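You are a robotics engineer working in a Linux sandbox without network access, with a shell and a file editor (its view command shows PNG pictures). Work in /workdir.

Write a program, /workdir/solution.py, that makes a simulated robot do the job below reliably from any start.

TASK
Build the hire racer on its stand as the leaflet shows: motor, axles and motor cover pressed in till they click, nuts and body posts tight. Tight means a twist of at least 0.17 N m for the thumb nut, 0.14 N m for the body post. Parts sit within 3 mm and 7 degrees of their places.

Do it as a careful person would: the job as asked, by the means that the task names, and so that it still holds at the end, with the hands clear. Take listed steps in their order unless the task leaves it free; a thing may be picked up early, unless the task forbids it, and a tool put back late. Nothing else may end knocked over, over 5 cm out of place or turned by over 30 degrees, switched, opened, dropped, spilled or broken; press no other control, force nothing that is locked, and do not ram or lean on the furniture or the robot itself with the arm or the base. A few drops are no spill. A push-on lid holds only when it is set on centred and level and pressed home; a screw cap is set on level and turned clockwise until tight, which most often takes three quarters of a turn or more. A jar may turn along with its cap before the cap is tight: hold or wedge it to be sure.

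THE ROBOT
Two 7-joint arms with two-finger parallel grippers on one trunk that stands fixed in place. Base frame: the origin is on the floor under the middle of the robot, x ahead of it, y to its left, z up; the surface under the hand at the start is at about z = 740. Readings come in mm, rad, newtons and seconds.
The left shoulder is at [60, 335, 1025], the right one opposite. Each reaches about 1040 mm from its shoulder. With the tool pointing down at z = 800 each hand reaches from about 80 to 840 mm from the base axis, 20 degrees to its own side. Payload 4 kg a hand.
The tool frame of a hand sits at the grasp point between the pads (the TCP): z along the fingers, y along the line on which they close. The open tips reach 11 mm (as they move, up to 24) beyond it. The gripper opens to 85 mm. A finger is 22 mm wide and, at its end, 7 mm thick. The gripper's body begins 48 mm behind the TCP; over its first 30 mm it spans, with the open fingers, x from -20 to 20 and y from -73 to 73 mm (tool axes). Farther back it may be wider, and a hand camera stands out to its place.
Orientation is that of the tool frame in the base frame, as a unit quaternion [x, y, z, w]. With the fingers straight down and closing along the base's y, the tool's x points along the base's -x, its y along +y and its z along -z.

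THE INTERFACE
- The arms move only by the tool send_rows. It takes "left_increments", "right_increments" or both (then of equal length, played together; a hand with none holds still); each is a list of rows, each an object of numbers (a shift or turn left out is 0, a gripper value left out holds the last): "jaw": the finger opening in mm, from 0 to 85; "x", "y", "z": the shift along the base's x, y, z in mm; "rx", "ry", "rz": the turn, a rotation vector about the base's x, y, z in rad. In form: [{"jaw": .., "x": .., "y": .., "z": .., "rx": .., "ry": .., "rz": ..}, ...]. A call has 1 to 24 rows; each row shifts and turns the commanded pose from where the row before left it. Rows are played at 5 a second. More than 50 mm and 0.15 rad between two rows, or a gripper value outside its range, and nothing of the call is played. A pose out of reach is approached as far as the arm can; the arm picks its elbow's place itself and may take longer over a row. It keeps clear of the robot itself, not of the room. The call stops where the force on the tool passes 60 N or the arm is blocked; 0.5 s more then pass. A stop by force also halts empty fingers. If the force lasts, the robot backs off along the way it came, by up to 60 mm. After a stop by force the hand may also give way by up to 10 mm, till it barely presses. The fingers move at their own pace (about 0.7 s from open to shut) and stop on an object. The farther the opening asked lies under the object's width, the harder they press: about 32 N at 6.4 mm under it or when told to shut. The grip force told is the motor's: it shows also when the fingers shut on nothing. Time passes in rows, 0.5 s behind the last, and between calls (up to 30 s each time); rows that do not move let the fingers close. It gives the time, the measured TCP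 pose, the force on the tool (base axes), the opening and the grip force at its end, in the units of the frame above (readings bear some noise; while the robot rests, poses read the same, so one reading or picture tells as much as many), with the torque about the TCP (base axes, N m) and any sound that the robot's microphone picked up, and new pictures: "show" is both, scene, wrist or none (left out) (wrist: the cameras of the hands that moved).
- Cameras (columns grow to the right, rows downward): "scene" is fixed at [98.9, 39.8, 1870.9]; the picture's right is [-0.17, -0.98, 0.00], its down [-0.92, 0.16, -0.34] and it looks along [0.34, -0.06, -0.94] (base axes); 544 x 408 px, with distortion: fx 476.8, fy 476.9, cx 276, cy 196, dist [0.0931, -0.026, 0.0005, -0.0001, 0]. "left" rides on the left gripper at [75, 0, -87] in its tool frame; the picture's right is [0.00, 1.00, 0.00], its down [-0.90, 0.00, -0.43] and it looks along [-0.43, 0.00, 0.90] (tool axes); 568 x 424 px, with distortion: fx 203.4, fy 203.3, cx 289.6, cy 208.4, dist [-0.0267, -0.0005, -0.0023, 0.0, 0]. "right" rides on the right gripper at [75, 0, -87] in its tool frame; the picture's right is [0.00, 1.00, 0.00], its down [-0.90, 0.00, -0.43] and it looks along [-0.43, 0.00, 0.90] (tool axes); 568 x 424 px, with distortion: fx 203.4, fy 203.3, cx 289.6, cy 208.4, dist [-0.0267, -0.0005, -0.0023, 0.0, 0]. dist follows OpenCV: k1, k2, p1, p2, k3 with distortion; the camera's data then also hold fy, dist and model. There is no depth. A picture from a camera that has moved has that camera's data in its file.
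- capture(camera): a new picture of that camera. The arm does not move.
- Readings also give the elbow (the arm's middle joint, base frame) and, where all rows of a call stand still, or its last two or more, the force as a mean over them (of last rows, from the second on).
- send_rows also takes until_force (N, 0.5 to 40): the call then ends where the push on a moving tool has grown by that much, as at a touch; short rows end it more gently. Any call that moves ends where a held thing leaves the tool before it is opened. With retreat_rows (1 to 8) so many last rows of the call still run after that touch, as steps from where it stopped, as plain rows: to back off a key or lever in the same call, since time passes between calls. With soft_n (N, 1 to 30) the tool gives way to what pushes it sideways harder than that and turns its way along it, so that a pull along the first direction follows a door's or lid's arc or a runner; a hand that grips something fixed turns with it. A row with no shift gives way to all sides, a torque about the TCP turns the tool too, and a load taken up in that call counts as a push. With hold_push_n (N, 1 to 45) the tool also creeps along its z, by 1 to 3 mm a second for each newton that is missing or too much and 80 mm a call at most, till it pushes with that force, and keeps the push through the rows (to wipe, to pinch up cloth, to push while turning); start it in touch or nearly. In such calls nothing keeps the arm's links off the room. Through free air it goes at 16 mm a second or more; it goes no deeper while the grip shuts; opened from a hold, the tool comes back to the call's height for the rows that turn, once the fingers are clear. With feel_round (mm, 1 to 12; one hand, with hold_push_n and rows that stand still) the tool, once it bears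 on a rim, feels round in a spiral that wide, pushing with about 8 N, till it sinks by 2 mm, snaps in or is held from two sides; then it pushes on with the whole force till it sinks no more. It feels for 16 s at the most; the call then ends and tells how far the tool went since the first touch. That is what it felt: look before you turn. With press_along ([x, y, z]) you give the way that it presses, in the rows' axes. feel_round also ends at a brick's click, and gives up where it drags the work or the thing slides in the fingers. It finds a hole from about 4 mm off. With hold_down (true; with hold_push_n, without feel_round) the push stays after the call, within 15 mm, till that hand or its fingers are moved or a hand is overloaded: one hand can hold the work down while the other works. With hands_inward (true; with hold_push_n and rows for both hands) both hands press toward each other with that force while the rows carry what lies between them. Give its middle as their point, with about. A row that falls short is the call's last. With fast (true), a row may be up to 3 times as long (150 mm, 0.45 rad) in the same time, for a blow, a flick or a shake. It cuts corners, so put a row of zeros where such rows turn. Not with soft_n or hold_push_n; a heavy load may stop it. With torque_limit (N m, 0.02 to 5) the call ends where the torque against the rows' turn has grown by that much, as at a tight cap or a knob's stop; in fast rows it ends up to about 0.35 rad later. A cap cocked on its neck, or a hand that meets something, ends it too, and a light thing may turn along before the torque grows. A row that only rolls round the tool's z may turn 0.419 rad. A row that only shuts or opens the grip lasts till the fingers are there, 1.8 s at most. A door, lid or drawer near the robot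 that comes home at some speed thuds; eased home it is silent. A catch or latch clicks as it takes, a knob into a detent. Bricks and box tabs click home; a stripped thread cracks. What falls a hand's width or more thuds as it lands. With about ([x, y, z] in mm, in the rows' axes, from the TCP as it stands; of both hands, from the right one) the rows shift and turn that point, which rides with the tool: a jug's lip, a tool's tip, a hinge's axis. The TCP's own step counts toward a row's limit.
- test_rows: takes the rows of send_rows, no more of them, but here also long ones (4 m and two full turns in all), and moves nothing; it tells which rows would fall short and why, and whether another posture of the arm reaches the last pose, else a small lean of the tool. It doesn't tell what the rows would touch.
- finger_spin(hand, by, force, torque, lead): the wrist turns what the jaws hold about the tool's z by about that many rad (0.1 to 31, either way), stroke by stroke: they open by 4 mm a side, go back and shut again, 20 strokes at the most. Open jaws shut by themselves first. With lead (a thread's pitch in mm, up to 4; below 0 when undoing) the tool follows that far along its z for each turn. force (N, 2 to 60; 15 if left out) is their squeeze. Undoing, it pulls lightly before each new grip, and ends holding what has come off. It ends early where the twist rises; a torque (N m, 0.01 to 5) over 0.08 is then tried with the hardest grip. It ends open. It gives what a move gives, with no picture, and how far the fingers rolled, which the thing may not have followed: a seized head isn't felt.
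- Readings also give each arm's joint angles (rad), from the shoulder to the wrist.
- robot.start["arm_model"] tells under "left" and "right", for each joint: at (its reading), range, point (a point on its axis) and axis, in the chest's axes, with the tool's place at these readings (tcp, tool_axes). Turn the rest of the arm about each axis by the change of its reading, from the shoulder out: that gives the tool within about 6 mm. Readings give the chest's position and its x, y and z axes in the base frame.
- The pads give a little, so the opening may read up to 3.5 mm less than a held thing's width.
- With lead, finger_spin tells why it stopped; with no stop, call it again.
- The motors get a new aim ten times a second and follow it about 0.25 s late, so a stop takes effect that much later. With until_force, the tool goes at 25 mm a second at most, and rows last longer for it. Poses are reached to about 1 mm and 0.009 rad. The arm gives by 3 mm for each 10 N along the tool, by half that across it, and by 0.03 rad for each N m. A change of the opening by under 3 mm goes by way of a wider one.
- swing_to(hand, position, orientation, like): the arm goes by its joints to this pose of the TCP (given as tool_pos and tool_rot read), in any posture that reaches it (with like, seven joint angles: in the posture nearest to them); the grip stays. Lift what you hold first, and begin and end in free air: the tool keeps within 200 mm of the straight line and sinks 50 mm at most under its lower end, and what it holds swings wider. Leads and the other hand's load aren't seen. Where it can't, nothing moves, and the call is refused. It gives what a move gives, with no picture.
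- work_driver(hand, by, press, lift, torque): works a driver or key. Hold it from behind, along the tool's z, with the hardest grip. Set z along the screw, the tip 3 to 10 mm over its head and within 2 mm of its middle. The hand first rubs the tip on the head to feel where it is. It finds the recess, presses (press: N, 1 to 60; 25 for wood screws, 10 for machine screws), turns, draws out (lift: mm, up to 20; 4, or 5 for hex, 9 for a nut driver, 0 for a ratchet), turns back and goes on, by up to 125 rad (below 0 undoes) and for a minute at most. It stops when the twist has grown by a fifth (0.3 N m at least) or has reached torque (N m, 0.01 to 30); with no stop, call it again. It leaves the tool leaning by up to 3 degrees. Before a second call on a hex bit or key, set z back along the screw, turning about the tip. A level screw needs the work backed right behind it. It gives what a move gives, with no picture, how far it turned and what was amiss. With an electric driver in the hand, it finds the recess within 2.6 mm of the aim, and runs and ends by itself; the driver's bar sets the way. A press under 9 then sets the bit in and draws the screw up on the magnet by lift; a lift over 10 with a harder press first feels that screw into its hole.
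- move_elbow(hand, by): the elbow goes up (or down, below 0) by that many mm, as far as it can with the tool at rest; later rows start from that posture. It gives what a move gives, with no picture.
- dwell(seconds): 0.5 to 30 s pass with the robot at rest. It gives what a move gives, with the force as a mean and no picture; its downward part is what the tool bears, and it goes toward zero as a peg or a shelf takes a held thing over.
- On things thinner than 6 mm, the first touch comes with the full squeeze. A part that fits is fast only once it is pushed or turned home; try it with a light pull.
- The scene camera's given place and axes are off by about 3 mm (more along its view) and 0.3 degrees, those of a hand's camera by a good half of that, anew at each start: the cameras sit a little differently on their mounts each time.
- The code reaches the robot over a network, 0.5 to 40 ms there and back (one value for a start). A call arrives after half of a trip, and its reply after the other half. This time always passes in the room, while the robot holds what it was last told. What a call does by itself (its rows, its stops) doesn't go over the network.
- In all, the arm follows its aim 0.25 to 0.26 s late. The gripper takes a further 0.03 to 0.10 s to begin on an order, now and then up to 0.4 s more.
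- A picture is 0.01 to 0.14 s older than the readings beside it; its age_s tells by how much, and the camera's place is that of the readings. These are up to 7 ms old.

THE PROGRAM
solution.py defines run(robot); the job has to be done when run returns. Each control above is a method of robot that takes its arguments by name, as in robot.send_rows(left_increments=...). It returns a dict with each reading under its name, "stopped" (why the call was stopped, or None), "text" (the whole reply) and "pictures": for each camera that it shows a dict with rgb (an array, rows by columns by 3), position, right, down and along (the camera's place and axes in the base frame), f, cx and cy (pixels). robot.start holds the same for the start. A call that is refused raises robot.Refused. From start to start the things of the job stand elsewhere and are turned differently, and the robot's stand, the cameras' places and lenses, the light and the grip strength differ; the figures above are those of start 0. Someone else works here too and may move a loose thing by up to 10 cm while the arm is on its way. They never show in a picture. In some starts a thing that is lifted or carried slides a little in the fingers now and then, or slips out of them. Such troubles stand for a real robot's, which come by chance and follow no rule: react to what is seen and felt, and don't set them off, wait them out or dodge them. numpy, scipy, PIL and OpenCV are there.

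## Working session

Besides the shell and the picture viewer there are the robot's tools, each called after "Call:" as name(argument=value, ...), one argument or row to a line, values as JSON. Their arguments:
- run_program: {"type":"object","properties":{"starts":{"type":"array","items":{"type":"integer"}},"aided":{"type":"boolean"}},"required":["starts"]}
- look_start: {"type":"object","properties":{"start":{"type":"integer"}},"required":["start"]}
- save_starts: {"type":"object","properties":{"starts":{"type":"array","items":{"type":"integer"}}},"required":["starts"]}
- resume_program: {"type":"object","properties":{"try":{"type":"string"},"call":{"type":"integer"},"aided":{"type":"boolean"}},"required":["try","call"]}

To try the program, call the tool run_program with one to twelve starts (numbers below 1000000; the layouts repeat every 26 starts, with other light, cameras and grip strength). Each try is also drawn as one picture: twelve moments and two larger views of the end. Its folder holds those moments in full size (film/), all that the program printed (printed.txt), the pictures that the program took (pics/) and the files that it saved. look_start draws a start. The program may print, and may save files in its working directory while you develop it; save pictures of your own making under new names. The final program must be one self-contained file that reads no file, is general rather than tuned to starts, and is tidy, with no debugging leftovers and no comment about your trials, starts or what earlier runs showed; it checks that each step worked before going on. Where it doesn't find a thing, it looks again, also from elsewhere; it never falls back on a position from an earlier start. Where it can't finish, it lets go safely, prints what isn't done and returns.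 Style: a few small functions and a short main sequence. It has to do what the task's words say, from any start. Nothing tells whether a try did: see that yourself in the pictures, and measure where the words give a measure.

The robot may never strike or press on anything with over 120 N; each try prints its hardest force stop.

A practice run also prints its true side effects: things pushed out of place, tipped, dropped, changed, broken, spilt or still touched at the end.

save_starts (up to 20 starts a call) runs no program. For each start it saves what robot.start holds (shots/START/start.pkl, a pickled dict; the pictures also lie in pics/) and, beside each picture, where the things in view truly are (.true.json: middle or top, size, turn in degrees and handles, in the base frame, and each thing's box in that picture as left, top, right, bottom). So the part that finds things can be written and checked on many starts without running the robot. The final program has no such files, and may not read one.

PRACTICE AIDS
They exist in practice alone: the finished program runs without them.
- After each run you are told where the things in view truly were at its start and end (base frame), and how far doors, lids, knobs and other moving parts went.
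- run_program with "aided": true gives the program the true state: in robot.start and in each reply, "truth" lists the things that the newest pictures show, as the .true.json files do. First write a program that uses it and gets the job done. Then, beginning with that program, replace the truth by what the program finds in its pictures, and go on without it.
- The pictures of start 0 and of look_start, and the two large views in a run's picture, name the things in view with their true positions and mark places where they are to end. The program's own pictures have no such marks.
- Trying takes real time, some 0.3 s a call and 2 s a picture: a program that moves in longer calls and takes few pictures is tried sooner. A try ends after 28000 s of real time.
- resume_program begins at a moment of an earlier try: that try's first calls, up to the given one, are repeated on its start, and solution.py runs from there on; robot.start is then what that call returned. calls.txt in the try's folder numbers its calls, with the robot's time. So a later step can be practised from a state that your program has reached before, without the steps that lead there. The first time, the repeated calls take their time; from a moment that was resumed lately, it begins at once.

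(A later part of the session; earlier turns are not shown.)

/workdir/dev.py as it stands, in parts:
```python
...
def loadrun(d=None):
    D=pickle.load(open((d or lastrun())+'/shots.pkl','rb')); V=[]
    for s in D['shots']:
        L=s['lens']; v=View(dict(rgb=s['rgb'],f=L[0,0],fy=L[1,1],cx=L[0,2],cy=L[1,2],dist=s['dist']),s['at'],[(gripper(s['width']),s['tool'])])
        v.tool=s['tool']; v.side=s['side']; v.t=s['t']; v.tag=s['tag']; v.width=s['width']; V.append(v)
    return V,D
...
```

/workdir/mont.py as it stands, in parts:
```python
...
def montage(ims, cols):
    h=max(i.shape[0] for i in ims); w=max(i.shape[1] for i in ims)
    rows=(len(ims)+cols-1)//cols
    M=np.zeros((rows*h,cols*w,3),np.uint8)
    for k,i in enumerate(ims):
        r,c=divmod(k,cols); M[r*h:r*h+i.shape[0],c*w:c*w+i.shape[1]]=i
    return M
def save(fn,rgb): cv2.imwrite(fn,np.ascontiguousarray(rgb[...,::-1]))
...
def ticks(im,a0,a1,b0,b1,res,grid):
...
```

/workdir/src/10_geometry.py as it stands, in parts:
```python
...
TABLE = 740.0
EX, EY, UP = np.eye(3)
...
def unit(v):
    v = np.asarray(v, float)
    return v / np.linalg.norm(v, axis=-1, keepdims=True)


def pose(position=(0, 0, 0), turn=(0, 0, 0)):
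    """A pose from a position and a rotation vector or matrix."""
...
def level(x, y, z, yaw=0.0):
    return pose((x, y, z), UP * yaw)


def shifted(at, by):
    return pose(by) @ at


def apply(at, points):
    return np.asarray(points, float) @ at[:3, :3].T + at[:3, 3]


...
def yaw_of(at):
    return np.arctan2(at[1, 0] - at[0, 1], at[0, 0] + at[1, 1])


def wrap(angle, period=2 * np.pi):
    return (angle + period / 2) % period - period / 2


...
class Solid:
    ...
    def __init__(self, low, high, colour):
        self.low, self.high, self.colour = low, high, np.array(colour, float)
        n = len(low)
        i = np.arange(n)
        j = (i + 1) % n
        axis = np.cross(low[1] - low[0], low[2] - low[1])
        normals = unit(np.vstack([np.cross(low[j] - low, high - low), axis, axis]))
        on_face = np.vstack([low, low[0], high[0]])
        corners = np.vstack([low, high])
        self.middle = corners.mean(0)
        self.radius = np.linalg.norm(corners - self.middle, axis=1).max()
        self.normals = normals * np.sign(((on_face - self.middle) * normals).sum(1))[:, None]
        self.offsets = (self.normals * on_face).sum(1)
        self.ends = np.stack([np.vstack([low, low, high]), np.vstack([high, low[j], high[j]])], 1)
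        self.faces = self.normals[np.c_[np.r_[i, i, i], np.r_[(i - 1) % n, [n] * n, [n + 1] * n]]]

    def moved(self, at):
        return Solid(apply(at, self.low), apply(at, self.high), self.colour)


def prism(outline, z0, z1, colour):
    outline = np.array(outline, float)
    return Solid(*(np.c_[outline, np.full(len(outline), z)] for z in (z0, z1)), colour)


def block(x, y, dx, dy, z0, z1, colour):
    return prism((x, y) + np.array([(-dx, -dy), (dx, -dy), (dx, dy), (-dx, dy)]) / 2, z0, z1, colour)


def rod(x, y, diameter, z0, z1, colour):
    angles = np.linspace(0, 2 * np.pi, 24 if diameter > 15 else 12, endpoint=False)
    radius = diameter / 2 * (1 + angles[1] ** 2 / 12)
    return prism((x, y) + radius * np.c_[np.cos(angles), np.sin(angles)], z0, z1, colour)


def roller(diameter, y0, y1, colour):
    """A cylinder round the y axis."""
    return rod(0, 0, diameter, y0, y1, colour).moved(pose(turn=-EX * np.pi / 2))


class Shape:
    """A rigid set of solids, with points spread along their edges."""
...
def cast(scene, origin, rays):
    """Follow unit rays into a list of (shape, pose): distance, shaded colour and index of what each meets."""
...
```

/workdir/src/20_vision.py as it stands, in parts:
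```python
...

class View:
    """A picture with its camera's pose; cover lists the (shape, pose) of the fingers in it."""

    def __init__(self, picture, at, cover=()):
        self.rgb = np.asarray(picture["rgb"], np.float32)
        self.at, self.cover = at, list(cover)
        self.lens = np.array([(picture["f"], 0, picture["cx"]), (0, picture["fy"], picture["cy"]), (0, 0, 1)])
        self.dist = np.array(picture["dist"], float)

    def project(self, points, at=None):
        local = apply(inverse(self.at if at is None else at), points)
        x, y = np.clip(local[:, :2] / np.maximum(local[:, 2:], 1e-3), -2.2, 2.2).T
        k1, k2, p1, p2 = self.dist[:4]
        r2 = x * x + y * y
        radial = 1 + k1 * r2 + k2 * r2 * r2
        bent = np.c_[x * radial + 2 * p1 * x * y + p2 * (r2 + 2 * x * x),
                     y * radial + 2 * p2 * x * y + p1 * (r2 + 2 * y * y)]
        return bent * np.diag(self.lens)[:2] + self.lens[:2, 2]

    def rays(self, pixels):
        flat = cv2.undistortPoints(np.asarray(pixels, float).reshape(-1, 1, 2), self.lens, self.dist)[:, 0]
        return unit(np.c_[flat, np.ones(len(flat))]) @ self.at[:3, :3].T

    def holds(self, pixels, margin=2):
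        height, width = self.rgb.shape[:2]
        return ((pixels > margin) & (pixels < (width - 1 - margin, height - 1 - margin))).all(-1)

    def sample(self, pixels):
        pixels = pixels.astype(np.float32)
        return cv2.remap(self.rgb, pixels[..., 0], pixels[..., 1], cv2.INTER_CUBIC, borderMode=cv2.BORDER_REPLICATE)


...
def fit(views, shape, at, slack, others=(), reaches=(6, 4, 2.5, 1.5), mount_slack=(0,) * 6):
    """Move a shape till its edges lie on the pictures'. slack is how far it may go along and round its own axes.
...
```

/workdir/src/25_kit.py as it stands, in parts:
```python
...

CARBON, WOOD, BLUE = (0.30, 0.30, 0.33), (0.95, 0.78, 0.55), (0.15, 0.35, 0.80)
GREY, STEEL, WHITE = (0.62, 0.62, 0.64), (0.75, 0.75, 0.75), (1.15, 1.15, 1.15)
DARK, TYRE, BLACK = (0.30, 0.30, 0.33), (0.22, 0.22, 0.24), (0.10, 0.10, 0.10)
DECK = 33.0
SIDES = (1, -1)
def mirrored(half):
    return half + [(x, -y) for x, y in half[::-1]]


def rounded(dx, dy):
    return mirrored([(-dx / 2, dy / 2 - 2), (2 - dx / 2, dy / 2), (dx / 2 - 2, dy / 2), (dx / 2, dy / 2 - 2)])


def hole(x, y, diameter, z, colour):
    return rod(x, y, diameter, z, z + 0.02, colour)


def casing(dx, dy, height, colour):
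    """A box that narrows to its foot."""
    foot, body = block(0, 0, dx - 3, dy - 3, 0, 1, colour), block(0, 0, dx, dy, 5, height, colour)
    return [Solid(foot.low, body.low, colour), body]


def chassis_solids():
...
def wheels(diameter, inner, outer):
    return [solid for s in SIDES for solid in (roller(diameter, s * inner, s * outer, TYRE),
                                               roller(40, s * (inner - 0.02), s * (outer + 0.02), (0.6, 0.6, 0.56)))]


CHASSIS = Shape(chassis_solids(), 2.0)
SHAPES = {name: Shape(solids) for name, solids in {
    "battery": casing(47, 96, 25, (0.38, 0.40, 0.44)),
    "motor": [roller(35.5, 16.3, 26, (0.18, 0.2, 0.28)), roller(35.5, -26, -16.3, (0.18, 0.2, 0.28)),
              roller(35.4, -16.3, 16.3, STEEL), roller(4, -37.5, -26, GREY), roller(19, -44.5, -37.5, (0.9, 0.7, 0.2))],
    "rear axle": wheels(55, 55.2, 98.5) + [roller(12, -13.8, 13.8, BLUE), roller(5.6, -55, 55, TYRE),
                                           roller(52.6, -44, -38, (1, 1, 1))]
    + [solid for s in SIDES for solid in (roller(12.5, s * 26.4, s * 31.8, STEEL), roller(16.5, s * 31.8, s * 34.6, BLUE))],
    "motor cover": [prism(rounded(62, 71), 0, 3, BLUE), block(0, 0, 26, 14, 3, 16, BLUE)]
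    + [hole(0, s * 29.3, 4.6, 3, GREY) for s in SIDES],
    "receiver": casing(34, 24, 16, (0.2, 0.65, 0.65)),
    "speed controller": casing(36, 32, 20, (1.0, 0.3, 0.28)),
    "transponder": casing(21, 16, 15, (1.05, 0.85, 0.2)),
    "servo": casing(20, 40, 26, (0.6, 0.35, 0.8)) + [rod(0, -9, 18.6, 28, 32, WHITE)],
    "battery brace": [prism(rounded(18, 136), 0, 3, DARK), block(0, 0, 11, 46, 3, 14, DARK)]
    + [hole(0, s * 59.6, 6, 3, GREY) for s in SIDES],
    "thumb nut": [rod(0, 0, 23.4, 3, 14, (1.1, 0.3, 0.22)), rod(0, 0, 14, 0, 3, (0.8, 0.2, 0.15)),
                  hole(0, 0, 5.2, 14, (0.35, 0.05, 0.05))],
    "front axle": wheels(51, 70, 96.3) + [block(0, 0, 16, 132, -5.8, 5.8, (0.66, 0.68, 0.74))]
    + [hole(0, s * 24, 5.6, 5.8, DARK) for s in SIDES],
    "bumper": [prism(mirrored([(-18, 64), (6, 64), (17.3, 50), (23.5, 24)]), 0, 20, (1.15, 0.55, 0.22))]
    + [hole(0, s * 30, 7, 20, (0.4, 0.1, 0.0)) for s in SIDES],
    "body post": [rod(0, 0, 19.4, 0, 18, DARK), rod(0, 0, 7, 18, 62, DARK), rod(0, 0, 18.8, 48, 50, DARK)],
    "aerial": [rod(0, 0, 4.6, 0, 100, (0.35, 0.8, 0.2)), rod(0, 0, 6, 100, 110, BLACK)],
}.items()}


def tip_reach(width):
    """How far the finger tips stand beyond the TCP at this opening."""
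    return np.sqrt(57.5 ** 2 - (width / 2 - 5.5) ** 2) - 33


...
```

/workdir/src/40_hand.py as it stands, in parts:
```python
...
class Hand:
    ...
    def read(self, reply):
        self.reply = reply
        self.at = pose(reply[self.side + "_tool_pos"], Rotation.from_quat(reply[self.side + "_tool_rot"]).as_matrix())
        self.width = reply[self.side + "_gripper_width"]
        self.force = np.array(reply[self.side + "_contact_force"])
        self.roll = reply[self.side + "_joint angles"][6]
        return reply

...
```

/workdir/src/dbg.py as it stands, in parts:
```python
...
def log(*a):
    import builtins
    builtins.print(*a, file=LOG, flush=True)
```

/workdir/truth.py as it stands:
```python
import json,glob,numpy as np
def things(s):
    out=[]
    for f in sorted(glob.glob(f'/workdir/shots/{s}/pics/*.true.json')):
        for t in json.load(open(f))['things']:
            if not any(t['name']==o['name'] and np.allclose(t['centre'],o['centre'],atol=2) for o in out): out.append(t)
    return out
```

View /workdir/v/a.png

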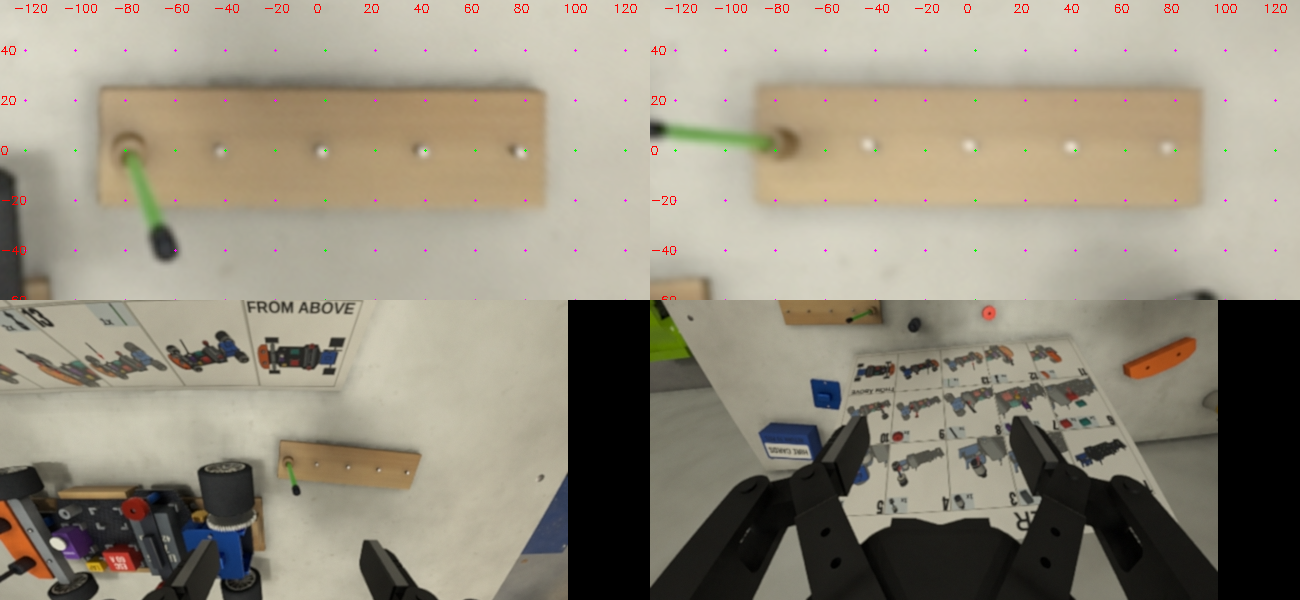

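```bash
cd /workdir && cat >> truth.py <<'E'
TRUE = {"battery": ("short battery", 0), "servo": ("steering servo", 180), "speed controller": ("speed controller", 0), "receiver": ("radio receiver", 0),
        "transponder": ("lap transponder", 0), "battery brace": ("battery brace", 90), "bumper": ("foam bumper", -90), "aerial": ("aerial tube", 0),
        "motor": ("electric motor", 180), "rear axle": ("rear axle", 180), "front axle": ("front axle", 0), "motor cover": ("motor cover", 0),
        "thumb nut": ("thumb nut", 0), "body post": ("body post", 0)}
REST_ = {"motor": 17.8, "rear axle": 27.6, "front axle": 25.6}
def true_poses(g, things, name):
    out = []
    for t in things:
        if t["name"] == TRUE[name][0]:
            z = 740 + REST_[name] if name in REST_ else t['foot_top_z'][0]
            at = g['level'](*t["centre"][:2], z, np.radians(t["yaw"] + TRUE[name][1]))
            m = g['SHAPES'][name].middle
            out.append(at @ g['pose']((-m[0], -m[1], 0)))
    return out
E
cat > t.py <<'E'
from dev import *
from truth import *
import collections
S=collections.defaultdict(list); tab=[]
for s in range(12):
    V,D=loadrun(f'runs/009_start{s}'); T=things(s)
    scene=[(SHAPES[n],a,n) for n in SHAPES for a in true_poses(globals(),T,n)]
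    for v in V:
        lum=v.rgb.sum(2); white=np.median(v.rgb[lum>np.percentile(lum,80)],0)
        tab.append(white)
        for sh,at,n in scene:
            c=v.project(apply(at,sh.corners))
            if not v.holds(c).all() or np.linalg.norm(at[:2,3]-v.at[:2,3])>280: continue
            lo,hi=c.min(0).astype(int),c.max(0).astype(int)+1
            px=np.stack(np.meshgrid(np.arange(lo[0],hi[0]),np.arange(lo[1],hi[1])),-1)
            ones=[(Shape([so],50),at) for so in sh.solids]
            d,col,met=cast(ones+v.cover,v.at[:3,3],v.rays(px.reshape(-1,2)))
            met=met.reshape(px.shape[:2])
            if (met>=len(ones)).any(): continue
            for c_ in {tuple(so.colour) for so in sh.solids}:
                m=np.isin(met,[k for k,so in enumerate(sh.solids) if tuple(so.colour)==c_])
                m=cv2.erode(m.astype(np.uint8),np.ones((3,3)))>0
                if m.sum()>3: S[n,c_].append(np.median(v.rgb[px[m][:,1],px[m][:,0]],0)/white)
print(np.percentile(tab,[0,10,50,90,100],axis=0))
for k,a in S.items():
    a=np.array(a); l=np.log(a+.1); L=l.mean(1); ch=l-L[:,None]
    print(k[0],np.array(k[1]),len(a),'med',np.median(a,0),'L',np.percentile(L,[2,50,98]),'ch',np.median(ch,0),ch.std(0))
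E
python3 t.py
```

```text
[[147.  144.  136. ]
 [165.  159.5 145.5]
 [194.  184.  171.5]
 [223.  215.  202.5]
 [243.  236.  224. ]]
battery [0.38 0.4  0.44] 25 med [0.53 0.56 0.6 ] L [-0.78 -0.41 -0.22] ch [-0.06 -0.01  0.06] [0.01 0.   0.01]
speed controller [1.   0.3  0.28] 25 med [0.91 0.45 0.44] L [-0.82 -0.41 -0.17] ch [ 0.4  -0.19 -0.21] [0.08 0.03 0.05]
servo [0.6  0.35 0.8 ] 27 med [0.46 0.36 0.63] L [-0.79 -0.58 -0.24] ch [-0.02 -0.25  0.27] [0.01 0.04 0.03]
servo [1.15 1.15 1.15] 27 med [1.07 1.09 1.1 ] L [-0.13  0.17  0.3 ] ch [-0.01 -0.    0.01] [0.01 0.   0.01]
battery brace [0.3  0.3  0.33] 21 med [0.41 0.42 0.45] L [-0.85 -0.65 -0.31] ch [-0.04 -0.02  0.05] [0.01 0.   0.01]
front axle [0.6  0.6  0.56] 24 med [0.39 0.39 0.4 ] L [-1.07 -0.7  -0.5 ] ch [-0. -0.  0.] [0.01 0.   0.01]
front axle [0.22 0.22 0.24] 24 med [0.23 0.24 0.26] L [-1.15 -1.07 -1.02] ch [-0.04 -0.02  0.05] [0.01 0.01 0.01]
front axle [0.66 0.68 0.74] 24 med [0.77 0.79 0.86] L [-0.33 -0.1  -0.06] ch [-0.04 -0.01  0.05] [0.   0.   0.01]
motor [0.18 0.2  0.28] 27 med [0.18 0.19 0.23] L [-1.6  -1.2  -0.78] ch [-0.07 -0.03  0.09] [0.02 0.01 0.03]
motor [0.75 0.75 0.75] 27 med [0.63 0.64 0.66] L [-0.53 -0.3  -0.18] ch [-0.02 -0.    0.02] [0.01 0.   0.01]
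motor [0.9 0.7 0.2] 27 med [0.61 0.51 0.28] L [-0.94 -0.6  -0.16] ch [ 0.25  0.09 -0.35] [0.06 0.03 0.09]
thumb nut [1.1  0.3  0.22] 42 med [0.92 0.29 0.23] L [-1.02 -0.69 -0.09] ch [ 0.69 -0.26 -0.43] [0.1  0.03 0.07]
receiver [0.2  0.65 0.65] 24 med [0.4  0.68 0.7 ] L [-0.79 -0.38 -0.23] ch [-0.31  0.14  0.17] [0.08 0.04 0.04]
transponder [1.05 0.85 0.2 ] 26 med [0.93 0.79 0.38] L [-0.77 -0.28 -0.14] ch [ 0.32  0.16 -0.48] [0.06 0.05 0.1 ]
rear axle [0.22 0.22 0.24] 13 med [0.21 0.22 0.24] L [-1.21 -1.12 -1.07] ch [-0.03 -0.01  0.04] [0.01 0.01 0.01]
rear axle [0.15 0.35 0.8 ] 13 med [0.19 0.4  0.8 ] L [-0.73 -0.67 -0.49] ch [-0.52 -0.02  0.54] [0.06 0.02 0.06]
rear axle [0.6  0.6  0.56] 13 med [0.42 0.41 0.41] L [-0.8  -0.67 -0.25] ch [ 0. -0. -0.] [0.02 0.01 0.02]
rear axle [1. 1. 1.] 13 med [0.75 0.76 0.76] L [-0.23 -0.16 -0.06] ch [ 0.  0. -0.] [0.01 0.   0.02]
body post [0.3  0.3  0.33] 51 med [0.25 0.26 0.28] L [-1.25 -1.02 -0.36] ch [-0.03 -0.02  0.04] [0.01 0.01 0.02]
bumper [1.15 0.55 0.22] 17 med [1.03 0.51 0.22] L [-0.67 -0.51 -0.4 ] ch [ 0.63  0.02 -0.65] [0.02 0.01 0.02]
motor cover [0.15 0.35 0.8 ] 24 med [0.23 0.53 1.11] L [-0.92 -0.46 -0.08] ch [-0.66  0.    0.66] [0.07 0.02 0.08]
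aerial [0.1 0.1 0.1] 26 med [0.26 0.27 0.25] L [-1.62 -1.05 -0.26] ch [-0.01  0.01 -0.01] [0.05 0.07 0.08]
aerial [0.35 0.8  0.2 ] 18 med [0.48 0.71 0.37] L [-0.74 -0.49 -0.07] ch [-0.02  0.3  -0.25] [0.05 0.1  0.1 ]
rear axle [0.75 0.75 0.75] 6 med [0.56 0.59 0.64] L [-0.6  -0.36 -0.2 ] ch [-0.05 -0.02  0.07] [0.03 0.01 0.04]
bumper [0.4 0.1 0. ] 3 med [0.48 0.15 0.02] L [-1.4  -1.4  -1.17] ch [ 0.73 -0.   -0.69] [0.09 0.03 0.11]
battery brace [0.62 0.62 0.64] 2 med [0.54 0.55 0.56] L [-0.45 -0.44 -0.42] ch [-0.01 -0.    0.01] [0.   0.   0.01]
```

```bash
cd /workdir && python3 - <<'E'
import re
p='src/10_geometry.py'; s=open(p).read()
s=s.replace('''        self.normals = normals * np.sign''','''        self.corners = corners
        self.normals = normals * np.sign''')
open(p,'w').write(s)
p='src/20_vision.py'; s=open(p).read()
s=s.replace('''        self.dist = np.array(picture["dist"], float)
''','''        self.dist = np.array(picture["dist"], float)
        brightness = self.rgb.sum(2)
        self.tones = tone(self.rgb / np.median(self.rgb[brightness >= np.percentile(brightness, 80)], 0))

    def covered(self, scene):
        """Which pixels show the fingers or these (shape, pose)."""
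        height, width = self.rgb.shape[:2]
        pixels = np.stack(np.meshgrid(np.arange(0.5, width, 2), np.arange(0.5, height, 2)), -1)
        met = cast(scene, self.at[:3, 3], self.rays(pixels))[2].reshape(pixels.shape[:2])
        return cv2.dilate(cv2.resize(np.uint8(met >= 0), (width, height)), np.ones((3, 3))) > 0
''')
s=s.replace('''class View:''','''def tone(colour):
    """Brightness and two colour differences, on a log scale."""
    return np.float32(np.log(np.asarray(colour) + 0.1) @ np.array([(1 / 3,) * 3, (0.707, 0, -0.707), (-0.408, 0.816, -0.408)]).T)


def likeness(tones, colour):
    wanted = tone(colour)
    spread = 0.06 + 0.3 * np.hypot(*wanted[1:])
    return np.exp(-0.5 * (((tones - wanted) / np.float32((0.3, spread, spread))) ** 2).sum(-1))


class View:''')
open(p,'w').write(s)
p='src/25_kit.py'; s=open(p).read()
s=s.replace('''CARBON, WOOD, BLUE = (0.30, 0.30, 0.33), (0.95, 0.78, 0.55), (0.15, 0.35, 0.80)
GREY, STEEL, WHITE = (0.62, 0.62, 0.64), (0.75, 0.75, 0.75), (1.15, 1.15, 1.15)
DARK, TYRE, BLACK = (0.30, 0.30, 0.33), (0.22, 0.22, 0.24), (0.10, 0.10, 0.10)''','''CARBON, WOOD, BLUE = (0.33, 0.33, 0.36), (0.95, 0.78, 0.55), (0.18, 0.42, 0.90)
GREY, STEEL, WHITE = (0.62, 0.62, 0.64), (0.68, 0.69, 0.71), (1.10, 1.10, 1.10)
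DARK, TYRE, BLACK = (0.26, 0.27, 0.29), (0.22, 0.23, 0.25), (0.12, 0.12, 0.12)''')
a=s.index('CHASSIS = Shape'); b=s.index('def tip_reach')
s=s[:a]+'''CHASSIS = Shape(chassis_solids(), 2.0)
RACK = Shape([block(0, 0, 178, 48, 0, 8, WOOD), rod(-78, 0, 13, 8, 26, (0.7, 0.56, 0.38))], 3.0)
SHAPES = {name: Shape(solids) for name, solids in {
    "battery": casing(47, 96, 25, (0.45, 0.48, 0.52)),
    "motor": [roller(35.5, 16.3, 26, (0.18, 0.19, 0.24)), roller(35.5, -26, -16.3, (0.18, 0.19, 0.24)),
              roller(35.4, -16.3, 16.3, STEEL), roller(4, -37.5, -26, GREY), roller(19, -44.5, -37.5, (0.75, 0.58, 0.22))],
    "rear axle": wheels(55, 55.2, 98.5) + [roller(12, -13.8, 13.8, BLUE), roller(5.6, -55, 55, TYRE),
                                           roller(52.6, -44, -38, (0.8, 0.8, 0.8))]
    + [solid for s in SIDES for solid in (roller(12.5, s * 26.4, s * 31.8, STEEL), roller(16.5, s * 31.8, s * 34.6, BLUE))],
    "motor cover": [prism(rounded(62, 71), 0, 3, BLUE), block(0, 0, 26, 14, 3, 16, BLUE)]
    + [hole(0, s * 29.3, 4.6, 3, GREY) for s in SIDES],
    "receiver": casing(34, 24, 16, (0.28, 0.62, 0.64)),
    "speed controller": casing(36, 32, 20, (0.92, 0.36, 0.35)),
    "transponder": casing(21, 16, 15, (0.95, 0.79, 0.3)),
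    "servo": casing(20, 40, 26, (0.48, 0.34, 0.66)) + [rod(0, -9, 18.6, 28, 32, WHITE)],
    "battery brace": [prism(rounded(18, 136), 0, 4, (0.38, 0.39, 0.42)), block(0, 0, 11, 46, 4, 14, (0.38, 0.39, 0.42))]
    + [hole(0, s * 59.6, 6, 4, GREY) for s in SIDES],
    "thumb nut": [rod(0, 0, 23.4, 3, 14, (0.95, 0.28, 0.22)), rod(0, 0, 14, 0, 3, (0.95, 0.28, 0.22)),
                  hole(0, 0, 5.2, 14, (0.35, 0.05, 0.05))],
    "front axle": wheels(51, 70, 96.3) + [block(0, 0, 16, 132, -5.8, 5.8, (0.70, 0.72, 0.79))]
    + [hole(0, s * 24, 5.6, 5.8, DARK) for s in SIDES],
    "bumper": [prism(mirrored([(-18, 64), (6, 64), (17.3, 50), (23.5, 24)]), 0, 20, (1.05, 0.51, 0.22))]
    + [hole(0, s * 30, 7, 20, (0.45, 0.14, 0.02)) for s in SIDES],
    "body post": [rod(0, 0, 19.4, 0, 18, DARK), rod(0, 0, 7, 18, 62, DARK), rod(0, 0, 18.8, 48, 50, DARK)],
    "aerial": [rod(0, 0, 4.6, 0, 100, (0.42, 0.74, 0.3)), rod(0, 0, 6, 100, 110, BLACK)],
}.items()}


'''+s[b:]
s=s.replace("(0.6, 0.6, 0.56)","(0.45, 0.45, 0.44)")
open(p,'w').write(s)
E
cat > src/30_search.py <<'E'


# ---------------------------------------------------------------- finding things

CELL = 3.0


def resting(shape, turn=(0, 0, 0)):
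    """The pose in which the shape, turned that way, lies on the table."""
    at = pose(turn=turn)
    return shifted(at, UP * (TABLE - apply(at, shape.corners)[:, 2].min()))


def stencils(shape, rest):
    """The shape from above: for each colour and height, a plus where that colour is and a minus round it."""
    half = int((np.linalg.norm(apply(rest, shape.corners)[:, :2], axis=1).max() + 12) / CELL)
    colours = np.zeros((2 * half + 1, 2 * half + 1, 3))
    slices = {}
    for solid in sorted((s.moved(rest) for s in shape.solids), key=lambda s: s.corners[:, 2].max()):
        mask = np.zeros((8 * half + 4, 8 * half + 4), np.uint8)
        outline = cv2.convexHull(np.int32(np.round((solid.corners[:, 1::-1] / CELL + half) * 4 + 1.5)))
        mask = cv2.resize(cv2.fillConvexPoly(mask, outline, 255), colours.shape[:2], interpolation=cv2.INTER_AREA) > 140
        colours[mask] = solid.colour
        bottom, top = solid.corners[:, 2].min(), solid.corners[:, 2].max()
        for z in np.arange(top - min(6, (top - bottom) / 4), bottom, -25):
            key = tuple(solid.colour), 4 * round(z / 4)
            slices[key] = slices.get(key, False) | mask
    found = {}
    for (colour, z), mask in slices.items():
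        same = (colours == colour).all(2)
        inside = np.uint8(mask & same)
        away = cv2.distanceTransform(1 - inside, cv2.DIST_L2, 3)
        ring = (away > 1.5) & (away < 3.5) & ~same
        if inside.sum() > 0.02 * colours.any(2).sum() and ring.any():
            weight = np.sqrt(inside.sum()) * (1 - likeness(tone((0.9, 0.9, 0.9)), colour))
            found[colour, z] = weight, np.float32(inside / inside.sum() - ring / ring.sum())
    total = sum(weight for weight, _ in found.values())
    return {key: stencil * weight / total for key, (weight, stencil) in found.items()}


class Chart:
    """Pictures laid over a patch of the table. What is known already is blanked out of them."""

    def __init__(self, views, low, high, known=()):
        self.views, self.known = views, []
        self.grid = np.stack(np.meshgrid(*(np.arange(a, b, CELL) for a, b in zip(low, high)), indexing="ij"), -1)
        self.blank = [view.covered(view.cover) for view in views]
        self.explain(known)

    def explain(self, scene):
        self.known += scene
        self.blank = [blank | view.covered(scene) for view, blank in zip(self.views, self.blank)]

    def sight(self, points):
        """For each picture, the tones at these points and how well it sees them."""
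        for view, blank in zip(self.views, self.blank):
            pixels = view.project(points)
            shown = view.holds(pixels)
            columns, rows = np.int32(pixels * shown[:, None] + 0.5).T
            steep = unit(view.at[:3, 3] - points)[:, 2]
            yield view.tones[rows, columns], shown * ~blank[rows, columns] * steep ** 2

    def layer(self, colour, z):
        """How much each cell looks like the colour at that height."""
        points = np.c_[self.grid.reshape(-1, 2), np.full(self.grid[..., 0].size, z)]
        total, weights = 0.0, 0.1
        for tones, weight in self.sight(points):
            total, weights = total + weight * likeness(tones, colour), weights + weight
        return np.float32(total / weights).reshape(self.grid.shape[:2])

    def guesses(self, shape, rest, yaws, count):
        """The likeliest poses of the shape, each with its score."""
        layers = [(self.layer(*key), stencil) for key, stencil in stencils(shape, rest).items()]
        middle = (np.array(layers[0][1].shape) - 1) / 2
        peaks = []
        for yaw in yaws:
            turn = cv2.getRotationMatrix2D(tuple(middle), np.degrees(yaw), 1)
            score = sum(cv2.filter2D(layer, -1, cv2.warpAffine(stencil, turn, stencil.shape)) for layer, stencil in layers)
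            top = (score == cv2.dilate(score, np.ones((7, 7)))) & (score > max(0.05, 0.4 * score.max()))
            peaks += [(value, *spot, yaw) for value, spot in zip(score[top], self.grid[top])]
        kept = []
        for value, x, y, yaw in sorted(peaks, reverse=True):
            if len(kept) < count and all(np.hypot(x - a, y - b) > 15 or abs(wrap(yaw - c)) > 0.6 for _, a, b, c in kept):
                kept.append((value, x, y, yaw))
        return [(value, level(x, y, 0, yaw) @ rest) for value, x, y, yaw in kept]

    def best_views(self, shape, at, count=4):
        points = apply(at, shape.points[::len(shape.points) // 40])
        worth = [weight.mean() / np.linalg.norm(view.at[:3, 3] - at[:3, 3])
                 for view, (_, weight) in zip(self.views, self.sight(points))]
        return [self.views[index] for index in np.argsort(worth)[::-1][:count] if worth[index] > 0]
E
cat > dev.py.new <<'E'
E
rm dev.py.new; sed -i "s#src/\[12\]\*.py#src/[123]*.py#" dev.py
cat > t.py <<'E'
from dev import *
from truth import *
import time
PER={"battery":180,"motor":360,"rear axle":360,"motor cover":180,"receiver":180,"speed controller":180,"transponder":180,"servo":360,"battery brace":180,"thumb nut":1,"front axle":180,"bumper":360,"body post":1,"aerial":1}
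for s in map(int,sys.argv[1:]):
    V,D=loadrun(f'runs/009_start{s}'); T=things(s); t0=time.time()
    C=Chart(V,(180,-700),(930,700))
    G=C.guesses(CHASSIS,resting(CHASSIS),np.radians(np.arange(0,360,5)),3)
    print(s,'chassis',[(round(float(v),2),*np.round(a[:2,3]).tolist(),round(np.degrees(yaw_of(a)))) for v,a in G],round(time.time()-t0,1))
    car,share,_=fit(C.best_views(CHASSIS,G[0][1]),CHASSIS,G[0][1],(5,5,0,0,0,.05)); print(car[:3,3],np.degrees(yaw_of(car)),share,round(time.time()-t0,1))
    C.explain([(CHASSIS,car)])
    for n in ("rear axle","front axle","battery","bumper","motor cover","motor","battery brace","speed controller","servo","receiver","transponder","thumb nut","body post","aerial"):
        sh=SHAPES[n]; tp=true_poses(globals(),T,n)
        rest=resting(sh)
        if n=='aerial': rest=shifted(rest,UP*8)
        G=C.guesses(sh,rest,np.radians(np.arange(0,PER[n],min(15,350/sh.radius))),4); out=[]
        for v,a in G:
            a,share,_=fit(C.best_views(sh,a),sh,a,(5,5,0,0,0,.1*(PER[n]>1)),C.known,reaches=(3,2,1.5))
            e=min(np.linalg.norm(a[:2,3]-t[:2,3]) for t in tp); ey=np.degrees(wrap(yaw_of(a)-yaw_of(tp[0]),np.radians(PER[n])))
            out.append(f"{v:.2f}/{share:.2f}({e:.0f},{ey:.0f})")
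        print('  ',n,*out,round(time.time()-t0,1))
        C.explain([(sh,t) for t in tp])
E
python3 t.py 0 3
```

```text
0 chassis [(0.42, 519.0, -52.0, 90), (0.27, 522.0, 17.0, -90), (0.26, 522.0, -49.0, -90)] 1.9
[519.43 -50.84 740.  ] 89.97112091791065 0.5883740522325189 2.3
   rear axle 0.50/0.77(2,-0) 0.49/0.69(2,180) 0.28/0.26(353,-115) 0.28/0.24(353,65) 7.6
   front axle 0.47/0.56(1,-1) 0.38/0.37(4,2) 0.24/0.23(168,7) 0.23/0.27(168,2) 9.1
   battery 0.31/0.76(2,-0) 0.28/0.02(569,-31) 0.27/0.02(569,-34) 0.26/0.14(34,-49) 9.9
   bumper 0.70/0.89(2,0) 0.63/0.46(3,180) 0.42/0.41(6,-175) 0.42/0.20(21,169) 10.6
   motor cover 0.45/0.73(1,0) 0.42/0.29(7,-90) 0.40/0.25(3,-76) 0.34/0.29(2,16) 11.1
   motor 0.18/0.64(0,-0) 0.14/0.56(1,-180) 0.11/0.12(208,18) 0.11/0.15(208,-164) 13.3
   battery brace 0.45/0.73(1,-0) 0.42/0.03(282,-5) 0.42/0.08(294,-3) 0.40/0.04(276,-5) 14.5
   speed controller 0.37/0.72(2,1) 0.35/0.57(3,-89) 0.32/0.40(2,-73) 0.30/0.26(2,54) 15.1
   servo 0.42/0.81(2,-1) 0.39/0.22(16,-86) 0.39/0.37(12,81) 0.39/0.31(19,178) 16.0
   receiver 0.43/0.82(2,-0) 0.33/0.31(2,-48) 0.33/0.29(1,49) 0.29/0.37(2,-66) 16.6
   transponder 0.47/0.74(2,-5) 0.45/0.65(2,9) 0.43/0.46(3,-40) 0.42/0.59(4,81) 17.1
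   thumb nut 0.56/0.73(1,0) 0.40/0.75(1,0) 17.6
   body post 0.49/0.78(2,0) 0.42/0.63(1,0) 0.27/0.12(537,0) 0.20/0.30(117,0) 18.3
   aerial 0.58/0.00(400,-0) 0.55/0.05(753,-0) 0.54/0.00(408,-0) 0.52/0.00(595,-0) 18.6
3 chassis [(0.41, 570.0, 47.0, 90), (0.25, 570.0, 113.0, -90), (0.24, 570.0, 50.0, -85)] 1.8
[570.31  47.29 740.  ] 89.7786842002996 0.5582424529792951 2.2
   rear axle 0.49/0.38(1,179) 0.48/0.47(1,-1) 0.29/0.25(308,-100) 0.29/0.25(308,80) 7.3
   front axle 0.44/0.71(4,-0) 0.23/0.28(14,9) 0.21/0.29(171,0) 0.21/0.17(169,-17) 8.7
   battery 0.30/0.05(560,-43) 0.29/0.07(555,-42) 0.29/0.02(683,-40) 0.29/0.03(682,-42) 9.5
   bumper 0.77/0.97(3,-1) 0.67/0.41(5,176) 0.41/0.20(14,-16) 0.36/0.16(17,22) 10.2
   motor cover 0.49/0.61(2,-0) 0.46/0.31(8,87) 0.35/0.14(6,-61) 0.35/0.15(4,33) 10.8
   motor 0.21/0.65(2,-1) 0.18/0.58(2,179) 0.13/0.19(209,155) 0.13/0.24(212,-32) 12.9
   battery brace 0.40/0.04(257,72) 0.40/0.87(3,-0) 0.38/0.05(299,70) 0.38/0.03(290,70) 14.0
   speed controller 0.43/0.84(5,1) 0.40/0.67(8,-90) 0.36/0.34(3,68) 0.35/0.30(5,31) 14.6
   servo 0.34/0.79(3,0) 0.31/0.29(13,88) 0.31/0.29(10,-85) 0.30/0.23(21,-180) 15.5
   receiver 0.31/0.77(4,0) 0.27/0.46(8,43) 0.22/0.37(11,90) 0.22/0.26(7,-47) 16.0
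   transponder 0.53/0.73(4,0) 0.51/0.72(4,-3) 0.46/0.52(4,-61) 0.45/0.50(3,63) 16.5
   thumb nut 0.61/0.57(1,-0) 0.42/0.60(2,-0) 17.0
   body post 0.44/0.59(3,0) 0.42/0.60(2,0) 0.30/0.25(506,0) 0.22/0.31(131,0) 17.7
   aerial 0.57/0.04(613,-0) 0.53/0.15(592,-0) 0.52/0.14(557,-0) 0.51/0.00(530,-0) 18.0
```

View /workdir/v/l1.png

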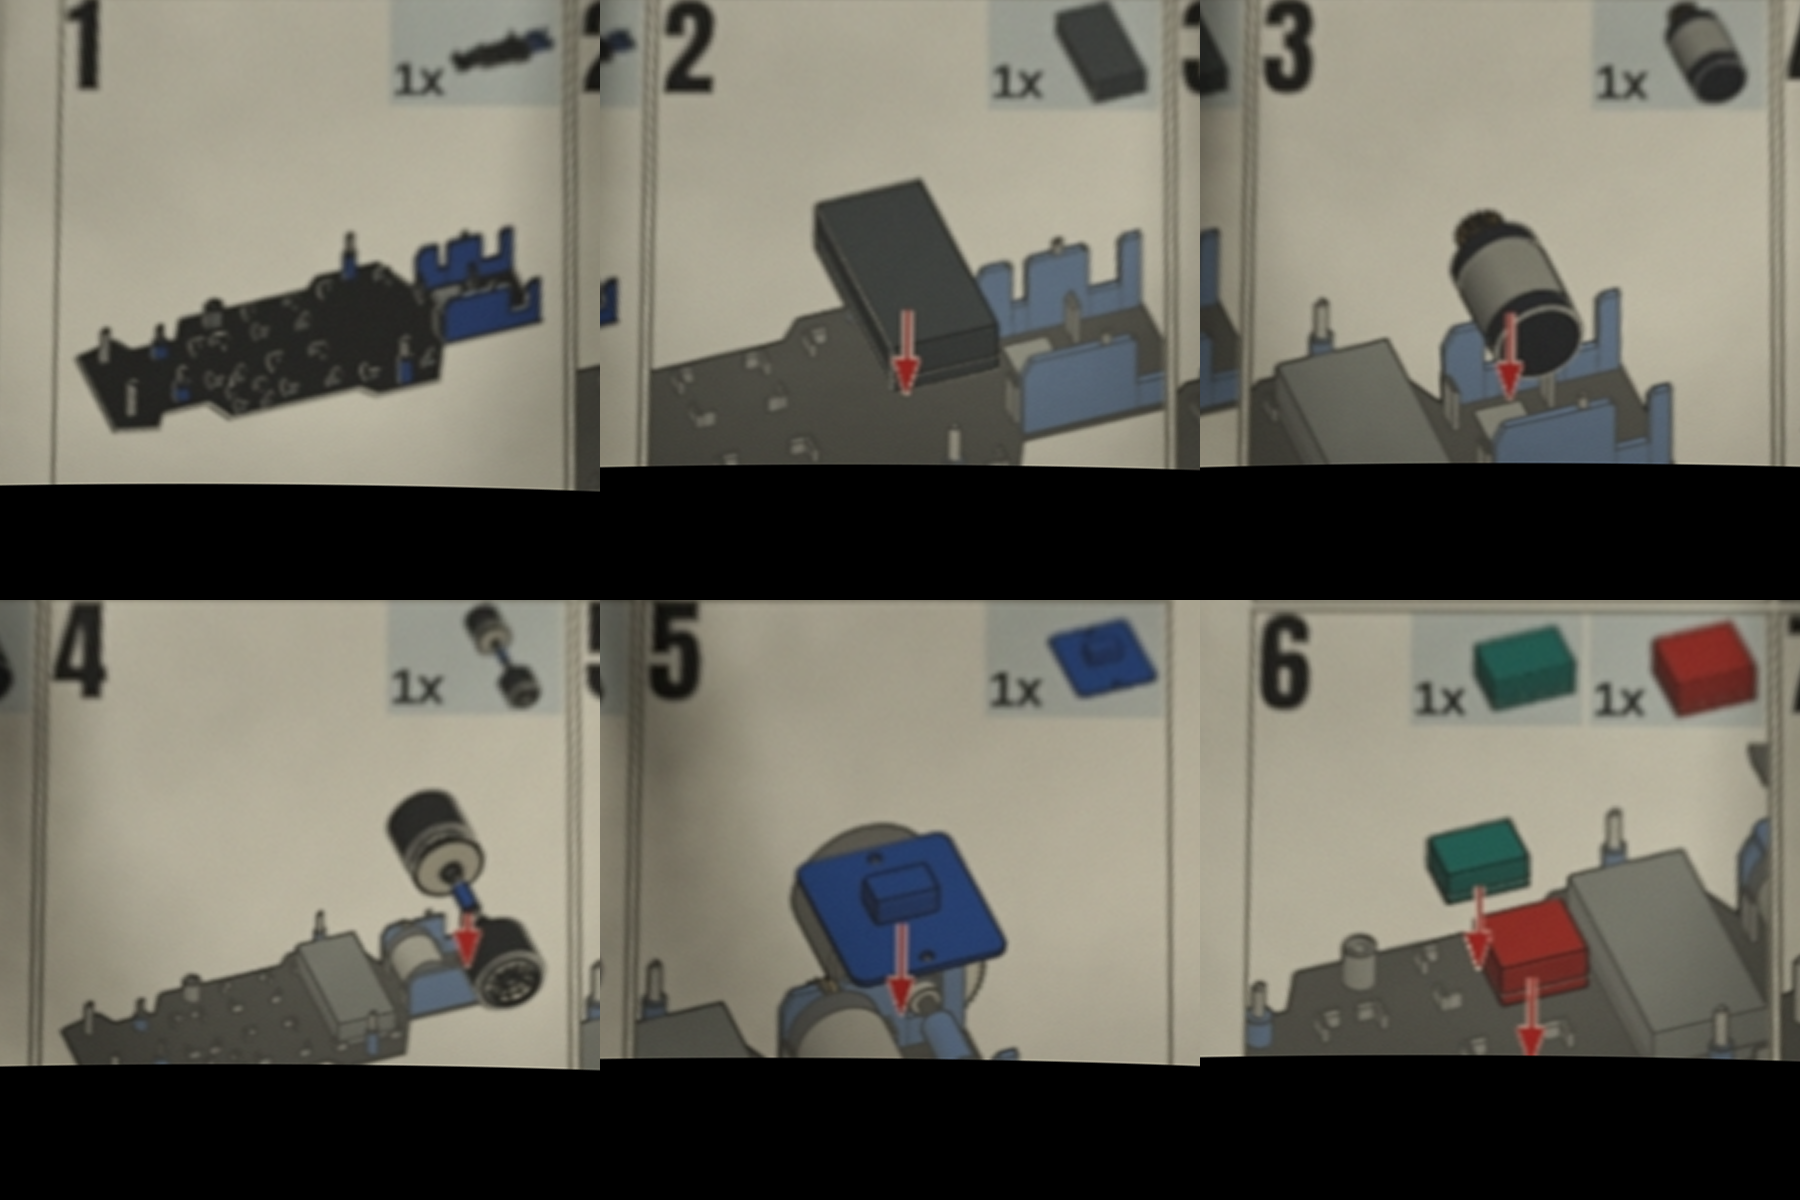

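```bash
cd /workdir && cat > t.py <<'E'
from dev import *
from mont import ticks
import time
LEAN=np.radians(28)
def agreement(C,at):
    u,v=np.meshgrid(np.arange(-560,561,6.),np.arange(15,290,6.))
    pts=apply(at,np.c_[v.ravel()*np.sin(LEAN),u.ravel(),v.ravel()*np.cos(LEAN)])
    tot=sq=n=0
    for tones,w in C.sight(pts):
        m=np.float32(w>0).reshape(u.shape); g=tones[:,0].reshape(u.shape)*m
        g=(g-cv2.blur(g,(7,7))/(cv2.blur(m,(7,7))+1e-3))*m
        g/=np.sqrt(cv2.blur(g*g,(7,7))+.01)
        tot,sq,n=tot+g,sq+g*g,n+m
    return ((tot**2-sq)/np.maximum(n*(n-1),2)).mean(0),u[0]
L=[]
for s in map(int,sys.argv[1:]):
    V,D=loadrun(f'runs/009_start{s}'); t0=time.time()
    C=Chart(V,(180,-700),(930,700))
    def sc(x,yaw):
        a,u=agreement(C,level(x,0,TABLE,yaw)); a=np.convolve(a,np.ones(68)/68,'same'); return a.max(),x,yaw,u[a.argmax()]
    R=sorted([sc(x,yaw) for x in range(560,900,8) for yaw in np.radians(np.arange(-9,10,3))],reverse=True)
    print(s,np.array(R[:4]).round(3).tolist(),round(np.median([r[0] for r in R]),3),time.time()-t0)
    _,x,yaw,u=R[0]
    _,x,yaw,u=max(sc(x+dx,yaw+dy) for dx in (-6,-3,0,3,6) for dy in np.radians([-2,-1,0,1,2]))
    at=level(x,0,TABLE,yaw)@pose((0,u,0)); print(_,at[:3,3],np.degrees(yaw))
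    U,Vv=np.meshgrid(np.arange(260,-260,-1.),np.arange(340,-30,-1.))
    pts=apply(at,np.c_[Vv.ravel()*np.sin(LEAN),U.ravel(),Vv.ravel()*np.cos(LEAN)])
    tot=n=0
    for v,(t,w) in zip(V,C.sight(pts)):
        w=(w>0)/np.linalg.norm(pts-v.at[:3,3],axis=1)**4*1e10; tot=tot+w[:,None]*v.sample(v.project(pts).reshape(*U.shape,2)).reshape(-1,3); n=n+w
    L.append(ticks(np.clip(tot/(n[:,None]+1e-9),0,255).astype(np.uint8).reshape(*U.shape,3),-260,260,-30,340,1,40))
save('v/a.png',montage(L,3))
E
python3 t.py 0 1 3 6 9 10
```

```text
0 [[0.406, 696.0, 0.0, -104.0], [0.343, 704.0, -0.052, -110.0], [0.299, 696.0, 0.052, -80.0], [0.298, 704.0, 0.0, -92.0]] 0.074 3.6533632278442383
0.44247077219188213 [697.29 -97.99 740.  ] -1.0
1 [[0.374, 744.0, 0.105, 100.0], [0.321, 736.0, 0.052, 88.0], [0.268, 744.0, 0.052, 34.0], [0.267, 752.0, 0.157, 100.0]] 0.046 3.443603754043579
0.3917706712861272 [734.9   69.73 740.  ] 5.000000000000001
3 [[0.422, 768.0, 0.052, 10.0], [0.329, 768.0, 0.105, 28.0], [0.323, 776.0, 0.105, 34.0], [0.282, 768.0, 0.0, 16.0]] 0.033 3.49250864982605
0.42198867515167765 [767.48   9.99 740.  ] 3.0000000000000004
6 [[0.38, 768.0, 0.052, -92.0], [0.362, 776.0, 0.0, -86.0], [0.331, 776.0, 0.052, -68.0], [0.306, 768.0, 0.0, -50.0]] 0.057 3.371201753616333
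0.44203807361533537 [773.79 -79.95 740.  ] 2.0000000000000004
9 [[0.361, 792.0, -0.052, -182.0], [0.354, 784.0, 0.0, -176.0], [0.271, 776.0, 0.052, -170.0], [0.269, 776.0, 0.0, -188.0]] 0.07 3.4363348484039307
0.3994153278934605 [ 782.86 -175.89  740.  ] -2.0000000000000004
10 [[0.432, 600.0, 0.0, -92.0], [0.296, 608.0, -0.052, -104.0], [0.275, 600.0, 0.052, -8.0], [0.27, 592.0, 0.052, -104.0]] 0.042 3.372488260269165
0.4315999916152043 [600. -92. 740.] 0.0
```

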